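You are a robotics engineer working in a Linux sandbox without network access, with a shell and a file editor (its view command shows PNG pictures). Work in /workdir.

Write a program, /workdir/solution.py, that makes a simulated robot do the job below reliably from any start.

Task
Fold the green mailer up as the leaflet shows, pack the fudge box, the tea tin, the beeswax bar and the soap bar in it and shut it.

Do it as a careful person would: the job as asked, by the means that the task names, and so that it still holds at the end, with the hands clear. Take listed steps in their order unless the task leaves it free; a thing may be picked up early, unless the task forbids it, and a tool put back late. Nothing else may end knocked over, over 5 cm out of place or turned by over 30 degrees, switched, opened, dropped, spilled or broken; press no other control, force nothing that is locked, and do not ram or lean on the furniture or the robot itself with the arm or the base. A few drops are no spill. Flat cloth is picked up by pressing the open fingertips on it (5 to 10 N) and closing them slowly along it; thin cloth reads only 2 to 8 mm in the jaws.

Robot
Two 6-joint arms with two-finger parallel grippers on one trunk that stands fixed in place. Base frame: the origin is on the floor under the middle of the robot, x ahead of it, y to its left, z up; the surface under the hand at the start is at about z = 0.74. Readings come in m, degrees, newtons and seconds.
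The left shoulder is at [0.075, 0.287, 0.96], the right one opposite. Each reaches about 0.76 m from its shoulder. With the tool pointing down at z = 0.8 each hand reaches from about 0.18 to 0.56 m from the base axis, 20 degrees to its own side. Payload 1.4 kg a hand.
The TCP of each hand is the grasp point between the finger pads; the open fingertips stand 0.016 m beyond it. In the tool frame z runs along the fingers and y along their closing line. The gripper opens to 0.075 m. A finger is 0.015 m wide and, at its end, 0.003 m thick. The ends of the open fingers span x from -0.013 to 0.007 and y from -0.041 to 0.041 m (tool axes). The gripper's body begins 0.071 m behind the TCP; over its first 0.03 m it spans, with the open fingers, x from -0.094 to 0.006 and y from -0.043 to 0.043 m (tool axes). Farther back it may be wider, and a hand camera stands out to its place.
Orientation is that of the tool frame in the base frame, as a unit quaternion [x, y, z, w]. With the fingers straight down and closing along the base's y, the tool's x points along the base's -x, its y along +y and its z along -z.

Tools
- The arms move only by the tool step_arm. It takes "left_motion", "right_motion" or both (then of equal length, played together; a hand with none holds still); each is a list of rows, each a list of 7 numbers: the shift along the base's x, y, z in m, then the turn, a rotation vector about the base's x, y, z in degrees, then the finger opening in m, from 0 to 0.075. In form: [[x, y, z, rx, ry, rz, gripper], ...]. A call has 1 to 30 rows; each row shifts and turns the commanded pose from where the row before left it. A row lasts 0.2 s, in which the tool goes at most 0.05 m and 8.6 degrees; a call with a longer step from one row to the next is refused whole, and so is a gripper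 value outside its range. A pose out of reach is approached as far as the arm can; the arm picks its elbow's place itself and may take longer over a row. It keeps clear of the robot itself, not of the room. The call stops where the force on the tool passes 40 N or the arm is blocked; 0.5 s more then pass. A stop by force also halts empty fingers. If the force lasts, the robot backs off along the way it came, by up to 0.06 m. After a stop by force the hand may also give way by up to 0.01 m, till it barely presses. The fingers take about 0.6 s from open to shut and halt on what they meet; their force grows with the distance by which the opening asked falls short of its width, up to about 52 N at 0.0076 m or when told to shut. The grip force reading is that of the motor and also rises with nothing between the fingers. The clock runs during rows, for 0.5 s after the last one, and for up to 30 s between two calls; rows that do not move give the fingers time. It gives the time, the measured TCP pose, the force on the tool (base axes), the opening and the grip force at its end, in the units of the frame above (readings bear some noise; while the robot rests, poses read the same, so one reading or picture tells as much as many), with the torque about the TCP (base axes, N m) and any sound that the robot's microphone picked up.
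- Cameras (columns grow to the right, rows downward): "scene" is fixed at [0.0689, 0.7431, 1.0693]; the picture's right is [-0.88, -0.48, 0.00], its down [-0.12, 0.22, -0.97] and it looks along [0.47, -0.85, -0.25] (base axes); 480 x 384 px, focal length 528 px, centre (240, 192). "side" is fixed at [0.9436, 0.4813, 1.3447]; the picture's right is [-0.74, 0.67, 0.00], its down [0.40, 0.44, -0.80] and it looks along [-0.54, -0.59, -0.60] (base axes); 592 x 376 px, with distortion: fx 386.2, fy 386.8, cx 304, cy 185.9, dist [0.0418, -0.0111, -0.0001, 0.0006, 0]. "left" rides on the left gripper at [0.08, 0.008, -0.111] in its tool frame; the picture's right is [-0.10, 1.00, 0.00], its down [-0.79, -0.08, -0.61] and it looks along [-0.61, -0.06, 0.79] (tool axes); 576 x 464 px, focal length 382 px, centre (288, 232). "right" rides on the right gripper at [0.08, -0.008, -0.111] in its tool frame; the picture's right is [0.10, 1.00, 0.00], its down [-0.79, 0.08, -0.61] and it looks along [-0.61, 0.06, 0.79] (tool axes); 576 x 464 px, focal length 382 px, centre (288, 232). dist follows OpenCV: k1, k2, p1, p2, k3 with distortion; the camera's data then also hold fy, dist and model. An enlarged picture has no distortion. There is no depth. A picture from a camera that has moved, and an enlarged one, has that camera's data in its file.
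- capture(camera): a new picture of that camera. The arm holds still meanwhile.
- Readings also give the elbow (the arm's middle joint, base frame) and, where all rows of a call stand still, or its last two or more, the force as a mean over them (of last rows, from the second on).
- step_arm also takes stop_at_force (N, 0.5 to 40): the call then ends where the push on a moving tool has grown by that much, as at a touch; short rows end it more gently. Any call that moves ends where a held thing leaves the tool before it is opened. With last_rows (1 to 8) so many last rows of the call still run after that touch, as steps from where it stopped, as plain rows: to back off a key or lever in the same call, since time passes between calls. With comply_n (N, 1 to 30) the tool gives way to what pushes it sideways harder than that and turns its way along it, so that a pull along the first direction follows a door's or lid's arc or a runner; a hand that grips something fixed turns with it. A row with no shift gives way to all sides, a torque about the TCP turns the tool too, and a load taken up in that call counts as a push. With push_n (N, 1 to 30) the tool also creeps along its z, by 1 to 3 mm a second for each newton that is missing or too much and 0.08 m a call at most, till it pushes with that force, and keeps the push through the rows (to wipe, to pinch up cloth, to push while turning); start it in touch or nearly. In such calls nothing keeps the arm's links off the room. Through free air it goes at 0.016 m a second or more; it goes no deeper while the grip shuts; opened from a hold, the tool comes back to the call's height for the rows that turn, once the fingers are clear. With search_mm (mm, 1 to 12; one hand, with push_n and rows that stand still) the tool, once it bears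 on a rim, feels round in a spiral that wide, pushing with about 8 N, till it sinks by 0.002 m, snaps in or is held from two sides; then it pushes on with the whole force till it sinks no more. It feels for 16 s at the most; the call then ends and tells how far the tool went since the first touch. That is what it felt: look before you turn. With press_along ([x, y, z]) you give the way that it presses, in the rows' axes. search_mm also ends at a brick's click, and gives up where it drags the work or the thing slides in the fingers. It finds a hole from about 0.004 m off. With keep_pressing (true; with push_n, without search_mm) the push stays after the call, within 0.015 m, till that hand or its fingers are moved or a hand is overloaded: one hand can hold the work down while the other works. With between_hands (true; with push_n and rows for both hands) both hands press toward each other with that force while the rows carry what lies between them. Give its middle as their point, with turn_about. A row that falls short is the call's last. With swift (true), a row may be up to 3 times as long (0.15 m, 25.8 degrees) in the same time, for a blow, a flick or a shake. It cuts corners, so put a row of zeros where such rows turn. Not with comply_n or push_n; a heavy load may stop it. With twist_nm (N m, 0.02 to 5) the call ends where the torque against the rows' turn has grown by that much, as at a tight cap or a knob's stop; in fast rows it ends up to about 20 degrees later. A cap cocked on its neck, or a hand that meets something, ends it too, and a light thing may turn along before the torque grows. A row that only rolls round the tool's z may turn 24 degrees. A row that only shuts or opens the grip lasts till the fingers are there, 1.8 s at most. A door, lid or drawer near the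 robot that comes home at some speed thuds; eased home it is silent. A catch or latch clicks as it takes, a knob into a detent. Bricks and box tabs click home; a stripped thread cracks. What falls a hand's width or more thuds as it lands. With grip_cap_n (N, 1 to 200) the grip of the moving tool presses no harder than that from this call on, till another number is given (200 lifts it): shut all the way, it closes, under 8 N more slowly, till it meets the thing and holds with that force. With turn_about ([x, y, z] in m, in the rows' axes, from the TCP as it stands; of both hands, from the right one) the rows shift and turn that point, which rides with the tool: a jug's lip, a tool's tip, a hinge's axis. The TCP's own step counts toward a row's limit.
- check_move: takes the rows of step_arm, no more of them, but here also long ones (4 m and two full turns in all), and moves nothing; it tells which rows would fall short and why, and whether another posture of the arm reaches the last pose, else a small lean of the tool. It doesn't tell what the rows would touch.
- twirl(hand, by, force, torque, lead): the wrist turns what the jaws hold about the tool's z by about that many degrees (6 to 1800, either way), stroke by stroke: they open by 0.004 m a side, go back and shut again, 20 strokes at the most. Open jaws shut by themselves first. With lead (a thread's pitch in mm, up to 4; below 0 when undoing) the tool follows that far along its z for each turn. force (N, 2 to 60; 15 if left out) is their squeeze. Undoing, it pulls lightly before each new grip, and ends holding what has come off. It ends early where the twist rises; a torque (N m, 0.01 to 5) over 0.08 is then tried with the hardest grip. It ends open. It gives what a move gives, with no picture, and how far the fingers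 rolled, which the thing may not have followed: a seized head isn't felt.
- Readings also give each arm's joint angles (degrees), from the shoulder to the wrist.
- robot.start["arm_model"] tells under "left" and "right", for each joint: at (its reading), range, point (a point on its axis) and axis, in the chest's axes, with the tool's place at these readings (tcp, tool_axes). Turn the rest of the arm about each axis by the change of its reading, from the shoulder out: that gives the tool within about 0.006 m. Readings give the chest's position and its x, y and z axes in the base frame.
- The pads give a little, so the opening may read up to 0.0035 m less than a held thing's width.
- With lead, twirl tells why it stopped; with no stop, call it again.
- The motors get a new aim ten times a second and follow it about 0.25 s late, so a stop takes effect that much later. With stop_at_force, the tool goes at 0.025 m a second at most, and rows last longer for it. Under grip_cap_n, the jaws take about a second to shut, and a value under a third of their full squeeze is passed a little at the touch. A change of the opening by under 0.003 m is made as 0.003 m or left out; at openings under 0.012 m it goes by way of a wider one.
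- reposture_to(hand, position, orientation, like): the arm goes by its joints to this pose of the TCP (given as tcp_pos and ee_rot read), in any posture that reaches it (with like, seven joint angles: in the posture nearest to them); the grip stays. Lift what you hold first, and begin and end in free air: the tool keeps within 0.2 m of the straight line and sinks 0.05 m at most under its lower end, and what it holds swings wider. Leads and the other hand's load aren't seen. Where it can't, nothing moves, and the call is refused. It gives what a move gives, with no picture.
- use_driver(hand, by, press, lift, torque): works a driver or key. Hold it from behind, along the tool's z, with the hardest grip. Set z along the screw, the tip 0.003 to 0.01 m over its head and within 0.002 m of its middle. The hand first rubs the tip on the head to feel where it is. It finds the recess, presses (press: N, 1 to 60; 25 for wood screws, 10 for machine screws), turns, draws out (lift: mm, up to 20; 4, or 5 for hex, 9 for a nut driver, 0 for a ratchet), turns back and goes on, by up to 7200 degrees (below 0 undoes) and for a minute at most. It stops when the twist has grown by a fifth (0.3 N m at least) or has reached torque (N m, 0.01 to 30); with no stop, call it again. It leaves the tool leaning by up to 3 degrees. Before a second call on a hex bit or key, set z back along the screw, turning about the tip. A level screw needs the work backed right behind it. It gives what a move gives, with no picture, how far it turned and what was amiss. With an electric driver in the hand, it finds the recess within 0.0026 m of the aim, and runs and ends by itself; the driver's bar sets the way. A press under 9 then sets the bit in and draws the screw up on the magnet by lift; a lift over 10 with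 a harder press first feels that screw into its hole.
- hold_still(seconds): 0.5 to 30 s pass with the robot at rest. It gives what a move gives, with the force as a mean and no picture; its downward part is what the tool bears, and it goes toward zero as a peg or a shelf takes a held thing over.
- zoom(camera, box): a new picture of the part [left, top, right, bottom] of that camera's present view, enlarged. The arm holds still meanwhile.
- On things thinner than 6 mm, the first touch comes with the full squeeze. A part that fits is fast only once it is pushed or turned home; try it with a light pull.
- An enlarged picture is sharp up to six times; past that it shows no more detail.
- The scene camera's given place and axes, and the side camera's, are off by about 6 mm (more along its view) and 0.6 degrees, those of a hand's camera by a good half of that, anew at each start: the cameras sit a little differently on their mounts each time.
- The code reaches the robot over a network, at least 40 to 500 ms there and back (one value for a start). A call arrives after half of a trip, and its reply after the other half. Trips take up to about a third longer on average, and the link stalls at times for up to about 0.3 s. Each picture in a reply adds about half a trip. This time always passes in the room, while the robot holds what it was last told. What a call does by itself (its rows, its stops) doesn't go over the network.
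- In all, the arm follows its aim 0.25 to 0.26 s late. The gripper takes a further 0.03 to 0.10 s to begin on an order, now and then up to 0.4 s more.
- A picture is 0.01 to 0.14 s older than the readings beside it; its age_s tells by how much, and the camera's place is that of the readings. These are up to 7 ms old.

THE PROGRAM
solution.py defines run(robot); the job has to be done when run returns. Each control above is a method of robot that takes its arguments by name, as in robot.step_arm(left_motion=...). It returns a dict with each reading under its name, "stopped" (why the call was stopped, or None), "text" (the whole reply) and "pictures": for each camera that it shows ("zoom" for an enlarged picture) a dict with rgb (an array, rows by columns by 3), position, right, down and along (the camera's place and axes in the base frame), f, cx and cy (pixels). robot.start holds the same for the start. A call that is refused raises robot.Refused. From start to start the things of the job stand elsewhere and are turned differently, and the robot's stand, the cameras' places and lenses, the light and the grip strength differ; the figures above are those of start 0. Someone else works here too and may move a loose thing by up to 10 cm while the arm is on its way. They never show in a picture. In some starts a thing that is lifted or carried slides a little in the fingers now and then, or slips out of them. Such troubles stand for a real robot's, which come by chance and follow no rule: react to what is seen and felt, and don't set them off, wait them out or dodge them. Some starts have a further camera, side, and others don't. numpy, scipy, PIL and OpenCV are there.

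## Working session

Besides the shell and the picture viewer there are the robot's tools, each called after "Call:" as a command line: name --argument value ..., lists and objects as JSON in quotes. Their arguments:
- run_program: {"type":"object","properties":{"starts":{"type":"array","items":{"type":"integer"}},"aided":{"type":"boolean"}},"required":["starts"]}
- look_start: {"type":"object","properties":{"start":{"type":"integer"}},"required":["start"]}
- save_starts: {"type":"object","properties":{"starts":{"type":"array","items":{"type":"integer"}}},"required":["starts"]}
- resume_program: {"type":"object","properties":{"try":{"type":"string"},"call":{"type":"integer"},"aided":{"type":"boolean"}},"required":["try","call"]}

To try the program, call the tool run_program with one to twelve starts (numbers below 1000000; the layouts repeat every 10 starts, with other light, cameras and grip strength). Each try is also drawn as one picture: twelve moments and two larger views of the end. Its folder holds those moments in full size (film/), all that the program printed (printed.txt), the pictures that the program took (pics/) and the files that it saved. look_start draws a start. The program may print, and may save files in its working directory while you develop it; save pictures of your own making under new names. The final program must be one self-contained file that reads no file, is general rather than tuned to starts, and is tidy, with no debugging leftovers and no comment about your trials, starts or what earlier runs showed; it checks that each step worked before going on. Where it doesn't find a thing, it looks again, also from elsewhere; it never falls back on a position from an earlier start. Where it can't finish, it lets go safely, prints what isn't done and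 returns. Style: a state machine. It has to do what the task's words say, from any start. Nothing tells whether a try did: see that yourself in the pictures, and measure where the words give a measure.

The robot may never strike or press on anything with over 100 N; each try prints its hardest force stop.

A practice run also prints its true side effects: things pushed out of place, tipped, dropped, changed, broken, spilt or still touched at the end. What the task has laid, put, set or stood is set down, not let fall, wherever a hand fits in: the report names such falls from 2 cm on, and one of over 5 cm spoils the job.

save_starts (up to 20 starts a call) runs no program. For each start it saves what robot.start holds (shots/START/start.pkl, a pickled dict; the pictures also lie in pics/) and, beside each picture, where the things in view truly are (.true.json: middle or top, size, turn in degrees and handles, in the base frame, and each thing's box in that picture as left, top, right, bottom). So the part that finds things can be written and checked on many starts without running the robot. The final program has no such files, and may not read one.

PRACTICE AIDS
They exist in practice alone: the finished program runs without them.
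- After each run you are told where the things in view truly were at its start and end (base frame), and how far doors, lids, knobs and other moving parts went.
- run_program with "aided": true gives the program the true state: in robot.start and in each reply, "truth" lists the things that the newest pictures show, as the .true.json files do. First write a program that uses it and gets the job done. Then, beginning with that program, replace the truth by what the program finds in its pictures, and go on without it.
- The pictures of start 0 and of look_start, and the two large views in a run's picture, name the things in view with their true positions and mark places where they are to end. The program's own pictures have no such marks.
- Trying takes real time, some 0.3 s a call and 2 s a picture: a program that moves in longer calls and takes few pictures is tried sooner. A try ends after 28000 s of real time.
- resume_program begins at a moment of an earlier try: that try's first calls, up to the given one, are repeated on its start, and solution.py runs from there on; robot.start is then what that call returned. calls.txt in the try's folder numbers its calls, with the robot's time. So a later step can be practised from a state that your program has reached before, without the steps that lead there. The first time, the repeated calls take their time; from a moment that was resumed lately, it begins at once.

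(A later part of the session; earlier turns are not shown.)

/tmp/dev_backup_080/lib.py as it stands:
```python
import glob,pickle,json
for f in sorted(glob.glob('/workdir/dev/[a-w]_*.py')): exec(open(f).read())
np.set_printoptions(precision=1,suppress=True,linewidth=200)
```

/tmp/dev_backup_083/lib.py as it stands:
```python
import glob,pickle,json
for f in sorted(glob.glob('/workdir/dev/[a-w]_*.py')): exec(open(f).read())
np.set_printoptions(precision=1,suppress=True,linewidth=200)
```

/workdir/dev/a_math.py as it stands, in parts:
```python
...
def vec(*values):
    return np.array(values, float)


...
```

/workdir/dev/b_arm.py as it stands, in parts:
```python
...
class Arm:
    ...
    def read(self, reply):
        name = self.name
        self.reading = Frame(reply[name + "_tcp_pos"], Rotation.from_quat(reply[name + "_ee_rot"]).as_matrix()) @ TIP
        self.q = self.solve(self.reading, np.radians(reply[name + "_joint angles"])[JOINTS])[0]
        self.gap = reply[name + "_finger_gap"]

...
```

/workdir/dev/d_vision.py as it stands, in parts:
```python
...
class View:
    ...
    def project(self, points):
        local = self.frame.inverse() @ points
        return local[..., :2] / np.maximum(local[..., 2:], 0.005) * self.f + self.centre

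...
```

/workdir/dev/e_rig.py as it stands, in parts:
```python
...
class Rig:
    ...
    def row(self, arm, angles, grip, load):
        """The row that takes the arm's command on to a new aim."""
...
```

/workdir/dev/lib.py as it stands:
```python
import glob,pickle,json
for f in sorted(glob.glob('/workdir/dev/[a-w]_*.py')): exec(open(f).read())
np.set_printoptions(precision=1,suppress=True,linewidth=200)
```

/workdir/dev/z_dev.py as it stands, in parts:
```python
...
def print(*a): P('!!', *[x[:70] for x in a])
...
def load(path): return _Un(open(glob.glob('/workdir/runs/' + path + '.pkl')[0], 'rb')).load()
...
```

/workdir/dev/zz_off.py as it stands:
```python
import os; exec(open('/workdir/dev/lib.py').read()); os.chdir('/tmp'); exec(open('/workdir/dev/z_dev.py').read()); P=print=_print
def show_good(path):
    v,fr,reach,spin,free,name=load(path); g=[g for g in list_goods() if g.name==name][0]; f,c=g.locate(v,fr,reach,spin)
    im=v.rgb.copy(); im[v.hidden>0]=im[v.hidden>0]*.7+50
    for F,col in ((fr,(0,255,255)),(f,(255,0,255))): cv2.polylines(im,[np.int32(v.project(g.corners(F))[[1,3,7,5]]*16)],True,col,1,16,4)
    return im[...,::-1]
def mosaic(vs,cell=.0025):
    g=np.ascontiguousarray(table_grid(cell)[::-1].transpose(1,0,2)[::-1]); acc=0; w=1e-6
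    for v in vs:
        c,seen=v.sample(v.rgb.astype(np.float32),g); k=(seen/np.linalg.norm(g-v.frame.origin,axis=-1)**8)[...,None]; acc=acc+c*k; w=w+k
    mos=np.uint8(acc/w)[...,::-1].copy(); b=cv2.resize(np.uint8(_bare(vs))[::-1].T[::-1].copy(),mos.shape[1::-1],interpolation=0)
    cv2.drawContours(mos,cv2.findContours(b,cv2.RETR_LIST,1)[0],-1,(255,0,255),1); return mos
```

```bash
cd /workdir; for f in runs/0[7-9]*/log.txt; do l=$(grep -o ' lid=[0-9]*' $f | tr -d '\n' | sed 's/ lid=/ /g' | awk '{n=NF; if (n>3) {for(i=(n>14?n-13:1);i<=n;i++) printf "%s ", $i}}'); [ -n "$l" ] && echo "$(dirname $f | cut -c6-): $l"; done | tail -12; ./lv 093_start31 624 639 300 | sed -E 's/ (LfE|LbE|RfE|RbE|Louter|Router|Ltop|Rtop|Linner|Rinner)=[0-9()-]*//g' | cut -c1-170; ls runs/093_start31/film runs/093_start31/pics | tail -22 | tr '\n' ' '
```

```text
078_start0: 2 3 7 3 7 6 5 3 3 3 3 3 15 9 
079_start0: 3 5 5 2 2 3 
080_start0: 24 48 63 74 80 85 91 91 91 91 90 90 91 92 
091_start4: 5 7 5 5 15 20 17 16 16 12 10 10 8 9 
092_start4: 52 53 52 52 36 50 64 64 64 64 65 70 73 74 
093_start31: 22 45 55 67 74 84 86 86 87 88 86 86 113 112 
 [624] .shut_lid r [18.9 -32.7 117. ] m[-1 3 5] r1 g31.6 P[-1 1 -4] F5 | 382 -5 741 -90.0 tuck=126 lid=55 Rwing=88 front=90 Lwing=89 back=91
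 [625] .shut_lid r [19.4 -41.5 96.6] m[-1 0 -3] r1 g31.6 P[3 -2 1] F5 | 382 -5 741 -90.0 tuck=123 lid=67 front=90 Rwing=88 back=91
 [626] .shut_lid r [19.3 -45.2 83.2] m[-1 -1 -5] r1 g31.6 P[4 -4 3] F4 | 382 -5 741 -90.0 tuck=122 lid=74 front=90 Rwing=89 back=91
 [627] .shut_lid r [25.2 -51.9 83.5] m[5 -4 -9] r2 g29.6 P[0 0 -1] F4 | 382 -5 741 -90.0 tuck=96 lid=84 front=90 Rwing=89 back=91
 [628] .shut_lid r [25.3 -50.8 80.1] m[5 -9 -4] r3 g13.8 P[-2 1 -6] F7 | 383 -5 741 -90.0 tuck=94 lid=86 front=89 Rwing=89 back=91
 [629] .shut_lid r [25.7 -50.2 78.6] m[6 -7 4] r2 g13.6 P[-4 2 -12] F13 | 383 -4 741 -90.0 tuck=93 lid=86 front=89 Rwing=89 back=91
 [630] .shut_lid r [24.7 -49.5 78. ] m[4 -6 12] r2 g13.4 P[-7 2 -21] F24 | 383 -4 741 -90.0 tuck=93 lid=87 front=89 Rwing=89 back=91
 [631] .shut_lid r [25.5 -51.6 73. ] m[5 -7 7] r3 g13.4 P[-5 2 -27] F29 | 383 -4 741 -90.0 tuck=92 lid=88 front=89 Rwing=89 back=91
 [632] .shut_lid r [20.3 -42.5 78.9] m[0 1 6] r1 g14.0 F1 | 386 -2 741 -90.0 lid=86 tuck=94 front=89 Rwing=89 back=91
 [633] .shut_lid r [20.7 -41.6 154.4] m[1 2 1] r1 g14.0 F2 | 386 -2 741 -90.0 lid=86 tuck=94 front=89 Rwing=89 back=91
 [634] .stand_back travel lr | 386 -2 741 -90.0 Rwing=89 Lwing=89
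 see 391 0 -90 t0 err [5 2] -0 sh 0.26 front=88 back=92 lid=113 tuck=90 Lwing=87 Rwing=87
 see 391 0 -90 t0 err [5 2] -0 sh 0.26 front=88 back=93 lid=112 tuck=90 Lwing=87 Rwing=87
== shut_lid @639
END fudg [-55 -4 11] t0; tea [0 -9 11] t0; bees [62 40 10] t0; soap [56 -19 11] t0; leaf [-184 503 132] t0; {'RfE': 90, 'front': 89, 'LfE': 90, 'Louter': 90, 'Ltop': 80, 
637_right.json 637_right.png 638_zoom.json 638_zoom.png 653_left.json 653_left.png 654_right.json 654_right.png 669_left.json 669_left.png 670_right.json 670_right.png 692_left.json 692_left.png 693_right.json 693_right.png 694_zoom.json 694_zoom.png 695_zoom.json 695_zoom.png 696_zoom.json 696_zoom.png 
```

```bash
cd /workdir; cat > /tmp/a.py <<'E'
exec(open('/workdir/dev/zz_off.py').read())
job,TT=load(f'093_start31/c_639')
for k,t in TT.items():
    if 'now' not in t: print(t)
E
python3 /tmp/a.py; ./lg 093_start31 200 | sed -n '/== pack/,/== start_tuck/p' | grep -v '^==' | sed -E 's/ (LfE|LbE|RfE|RbE|Louter|Router|Ltop|Rtop|Linner|Rinner)=[0-9()-]*//g'; tail -c 1500 runs/093_start31/printed.txt
```

```text
{'name': 'green mailer', 'centre': [0.386, -0.002, 0.741], 'size': [0.216, 0.133, 0.003], 'yaw': -90.0, 'tilt': 0, 'foot_top_z': [0.74, 0.743]}
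{'name': 'fudge box', 'centre': [0.382, 0.053, 0.752], 'size': [0.078, 0.052, 0.018], 'yaw': 1.0, 'tilt': 0, 'foot_top_z': [0.743, 0.761]}
{'name': 'green mailer inside', 'top': [0.39, -0.002, 0.743], 'size': [0.172, 0.106], 'yaw': -90.0}
{'name': 'tea tin', 'centre': [0.377, -0.002, 0.752], 'size': [0.074, 0.05, 0.018], 'yaw': 179.0, 'tilt': 0, 'foot_top_z': [0.743, 0.761]}
{'name': 'beeswax bar', 'centre': [0.426, -0.064, 0.751], 'size': [0.07, 0.036, 0.017], 'yaw': 90.0, 'tilt': 0, 'foot_top_z': [0.743, 0.76]}
{'name': 'soap bar', 'centre': [0.367, -0.058, 0.752], 'size': [0.072, 0.046, 0.018], 'yaw': 0.0, 'tilt': 0, 'foot_top_z': [0.743, 0.761]}
{'name': 'leaflet', 'centre': [0.889, 0.182, 0.873], 'size': [0.42, 0.193, 0.265], 'yaw': -90.0, 'tilt': 0, 'foot_top_z': [0.74, 1.005]}
 see 376 1 -89 t0 err [5 3] 1 sh 0.62 front=88 back=88
 loc bees [ 363 -424] -23 e[10 -2] -0 c0.39 d[2 2]
 put bees [414 -56] 91 e[6 7] 1 t0
 see 377 -1 -89 t0 err [5 3] 0 sh 0.55 front=88 back=87
 loc tea [599 459] 16 e[3 6] 0 c0.62 d[0 4]
 put tea [375 2] 1 e[12 3] 1 t0
 see 377 -5 -89 t0 err [ 4 -1] 0 sh 0.48 front=87 back=88
 loc soap [ 479 -438] -19 e[11 -1] 0 c0.56 d[3 3]
 put soap [368 -63] 1 e[12 -3] 0 t0
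 see 377 -4 -88 t0 err [4 0] 1 sh 0.53 front=88 back=87
 loc fudg [330 439] 47 e[2 3] 0 c0.56 d[ 0 -1]
 put fudg [374 57] 2 e[6 6] 1 t0
 see 377 -3 -89 t0 err [4 1] 0 sh 0.58 front=88 back=87
```

View /workdir/start0/pics/000_scene.png

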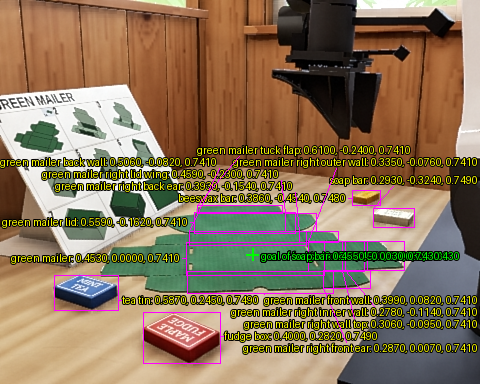

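```bash
cd /workdir; ./lw 093_start31 458 520 170 | grep -v 'stand_back\|^ see\|==' | sed -E 's/ [LR]wing=[-0-9]*//g' | cut -c1-140
```

```text
 [460] .hover travel r | 371 -2 741 -90.0
 [461] .hover r [417.7 -38.8 54.4] m[-1 -2 -1] r1 g75.0 F1 | 371 -2 741 -90.0
 loc bees [363 -424] -23 e[10 -2] -0 c0.39 d[2 2]
 [463] .pick r [421. -29.5 26.1] m[0 -4 -3] r0 g57.6 F4 | 371 -2 741 -90.0
 [465] .pick r [424.2 -21.5 7.5] m[0 -3 0] r1 g57.6 F3 | 371 -2 741 -90.0
 [466] .pick r [425.5 -18.7 8.1] m[1 0 0] r1 g35.6 F1 | 371 -2 741 -90.0
 [467] .pick r [424.7 -19.4 37.6] m[0 -1 0] r1 g35.6 F3 | 371 -2 741 -90.0
 [468] .pack travel r | 371 -2 741 -90.0
 [469] .pack r [61. 31.9 94.3] m[3 -2 -3] r1 g35.6 F6 | 371 -2 741 -90.0
 [470] .put r [59.5 33.4 41.3] m[2 -1 0] r1 g35.6 F1 | 371 -2 741 -90.0
 [472] .put r [60.2 32.3 15.2] m[2 -2 -2] r0 g35.6 P[0 0 -1] F4 | 371 -2 741 -90.0
 [473] .put r [60.2 33.4 15.8] m[2 -1 -1] r1 g42.8 F2 | 371 -1 741 -90.0
 [474] .put r [64.2 27.9 101. ] m[1 0 0] r1 g42.8 F3 | 371 -1 741 -90.0
 put bees [414 -56] 91 e[6 7] 1 t0
 [478] .hover travel l | 372 -4 741 -89.0
 [479] .hover l [-446.6 211.5 55.4] m[-1 2 2] r1 g74.6 F2 | 372 -4 741 -89.0
 loc tea [599 459] 16 e[3 6] 0 c0.62 d[0 4]
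 [481] .pick l [-451.1 221.1 28.7] m[1 0 0] r1 g71.6 F6 | 372 -4 741 -89.0
 [482] .pick l [-454.5 230. 9.1] m[1 -1 0] r1 g71.6 F6 | 372 -4 741 -89.0
 [483] .pick l [-456.5 234.2 10.7] m[-1 3 2] r1 g49.6 F2 | 372 -4 741 -89.0
 [484] .pick l [-455.4 227.6 29.8] m[0 -3 -9] r1 g49.6 F4 | 372 -4 741 -89.0
 [486] .pack travel l | 372 -4 741 -89.0
 [487] .pack l [-2.9 -4.7 89.8] m[0 -3 -2] r1 g49.6 F8 | 372 -4 741 -89.0
 [488] .put l [-1.5 -4.3 35.2] m[2 -2 -1] r1 g49.6 F2 | 372 -4 741 -89.0
 [493] .put l [-1.6 -4.7 12.7] m[1 -3 1] r1 g49.6 P[0 1 -2] F5 | 372 -4 741 -89.0
 [494] .put l [-1.3 -5. 12.7] m[2 -3 1] r1 g56.6 F2 | 372 -4 741 -89.0
 [495] .put l [-2.6 -8.9 95. ] m[0 0 -1] r0 g56.6 F3 | 372 -4 741 -89.0
 put tea [375 2] 1 e[12 3] 1 t0
 [499] .hover travel r | 373 -4 741 -89.0
 [500] .hover r [431. 71.5 56.7] m[0 1 2] r1 g74.8 F2 | 373 -4 741 -89.0
 loc soap [479 -438] -19 e[11 -1] 0 c0.56 d[3 3]
 [502] .pick r [434.5 83.7 29.4] m[2 -1 0] r0 g67.6 F4 | 373 -4 741 -89.0
 [504] .pick r [435.7 92.4 10.1] m[0 0 1] r0 g67.6 F3 | 373 -4 741 -89.0
 [505] .pick r [435.3 95.9 10.2] m[-1 4 1] r1 g45.8 F3 | 373 -4 741 -89.0
 [506] .pick r [434. 91.3 36.4] m[-2 -1 -3] r1 g45.8 F3 | 373 -4 741 -89.0
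 [507] .pack travel r | 373 -4 741 -89.0
 [508] .pack r [57. -23.1 93.6] m[0 -1 -1] r0 g45.8 F8 | 373 -4 741 -89.0
 [509] .put r [56.2 -23.4 38.3] m[-1 -1 -1] r0 g45.8 F1 | 373 -4 741 -89.0
 [513] .put r [56.6 -23.3 13.6] m[0 -1 -1] r0 g45.8 P[0 0 -1] F3 | 373 -4 741 -89.0
 [514] .put r [53.5 -11.7 14.7] m[-3 -1 0] r0 g45.8 F2 | 373 -4 741 -89.0
 [515] .put r [53.7 -11.7 14.5] m[-3 -1 -1] r0 g52.8 F2 | 373 -4 741 -89.0
 [516] .put r [54.9 -14.3 101.1] m[0 3 2] r0 g52.8 F2 | 373 -4 741 -89.0
 put soap [368 -63] 1 e[12 -3] 0 t0
 [520] .hover travel l | 373 -4 741 -89.0
```

```bash
cd /workdir; cat > /tmp/a.py <<'E'
exec(open('/workdir/dev/zz_off.py').read())
rows=[]
for p in ('093_start31/v_540','092_start4/v_*'):
    if '*' in p:
        fs=sorted(glob.glob('/workdir/runs/09[0-2]_start4/v_*.pkl'),key=lambda f:int(f.split('_')[-1][:-4])); print([f[14:] for f in fs]); p=[f for f in fs if int(f.split('_')[-1][:-4])>=480][1][14:-4]
    vs,m,a,k,A=load(p); row=[]
    for v in vs[:2]:
        c=np.int32(v.project(m.frame@vec(0,0,.03))); im=v.rgb[max(c[1]-80,0):c[1]+80,c[0]-90:c[0]+90]; im=cv2.resize(im,(540,480),interpolation=cv2.INTER_CUBIC); row.append(im[...,::-1])
    rows.append(np.hstack(row))
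cv2.imwrite('/tmp/m.png',np.vstack(rows))
E
python3 /tmp/a.py; ./lw 093_start31 76 90 170 | cut -c1-170
```

```text
['090_start4/v_415.pkl', '090_start4/v_439.pkl', '090_start4/v_456.pkl', '091_start4/v_459.pkl', '091_start4/v_483.pkl', '090_start4/v_492.pkl', '091_start4/v_505.pkl', '091_start4/v_526.pkl', '090_start4/v_526.pkl', '091_start4/v_542.pkl', '092_start4/v_553.pkl', '091_start4/v_554.pkl', '092_start4/v_565.pkl', '091_start4/v_570.pkl', '092_start4/v_579.pkl', '091_start4/v_581.pkl', '092_start4/v_595.pkl', '091_start4/v_596.pkl', '092_start4/v_615.pkl']
 [76] .put l [-312.1 18.3 95.4] m[0 1 1] r0 g58.6 F2 | 408 135 741 -72.0 
 put fudg [330 440] 47 e[2 4] 0 t0
== clear_table @76
 [77] .hover travel r | 408 135 741 -72.0 
 [78] .hover r [296. -106. 53.9] m[2 -2 -2] r0 g75.0 F2 | 408 135 741 -72.0 
 loc bees [420 -175] -4 e[5 1] 0 c0.68 d[0 0]
 [80] .pick r [296.2 -97.8 27.5] m[0 -1 -1] r0 g58.0 F4 | 408 135 741 -72.0 
 [83] .pick r [298.1 -93.3 6.5] m[-1 -3 -2] r1 g58.0 F4 | 408 135 741 -72.0 
 [84] .pick r [298.1 -88.7 6. ] m[-1 2 -2] r0 g35.6 F1 | 408 135 741 -72.0 
 [85] .pick r [298.1 -90.6 38.1] m[-1 0 0] r0 g35.6 F2 | 408 135 741 -72.0 
 [86] stopped in row 5 (right hand): the held thing left the tool (reset) [-0.6, -0.1, -0.6] [-1.0, 0.2, 0.2]
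 [87] .park travel r | 408 135 741 -72.0 
 [88] .put r [529.6 -232.4 31.1] m[-2 -2 -1] r1 g0.0 F3 | 408 135 741 -72.0 
!! clear table: the beeswax bar is not in the fingers
== clear_table @89
 [90] .back_off l [-312.7 19.6 97.3] m[-1 2 2] r1 g66.6 F2 ; r [531.2 -230.7 32.4] m[0 0 0] r0 g30.0 F3 | 408 135 741 -72.0 
```

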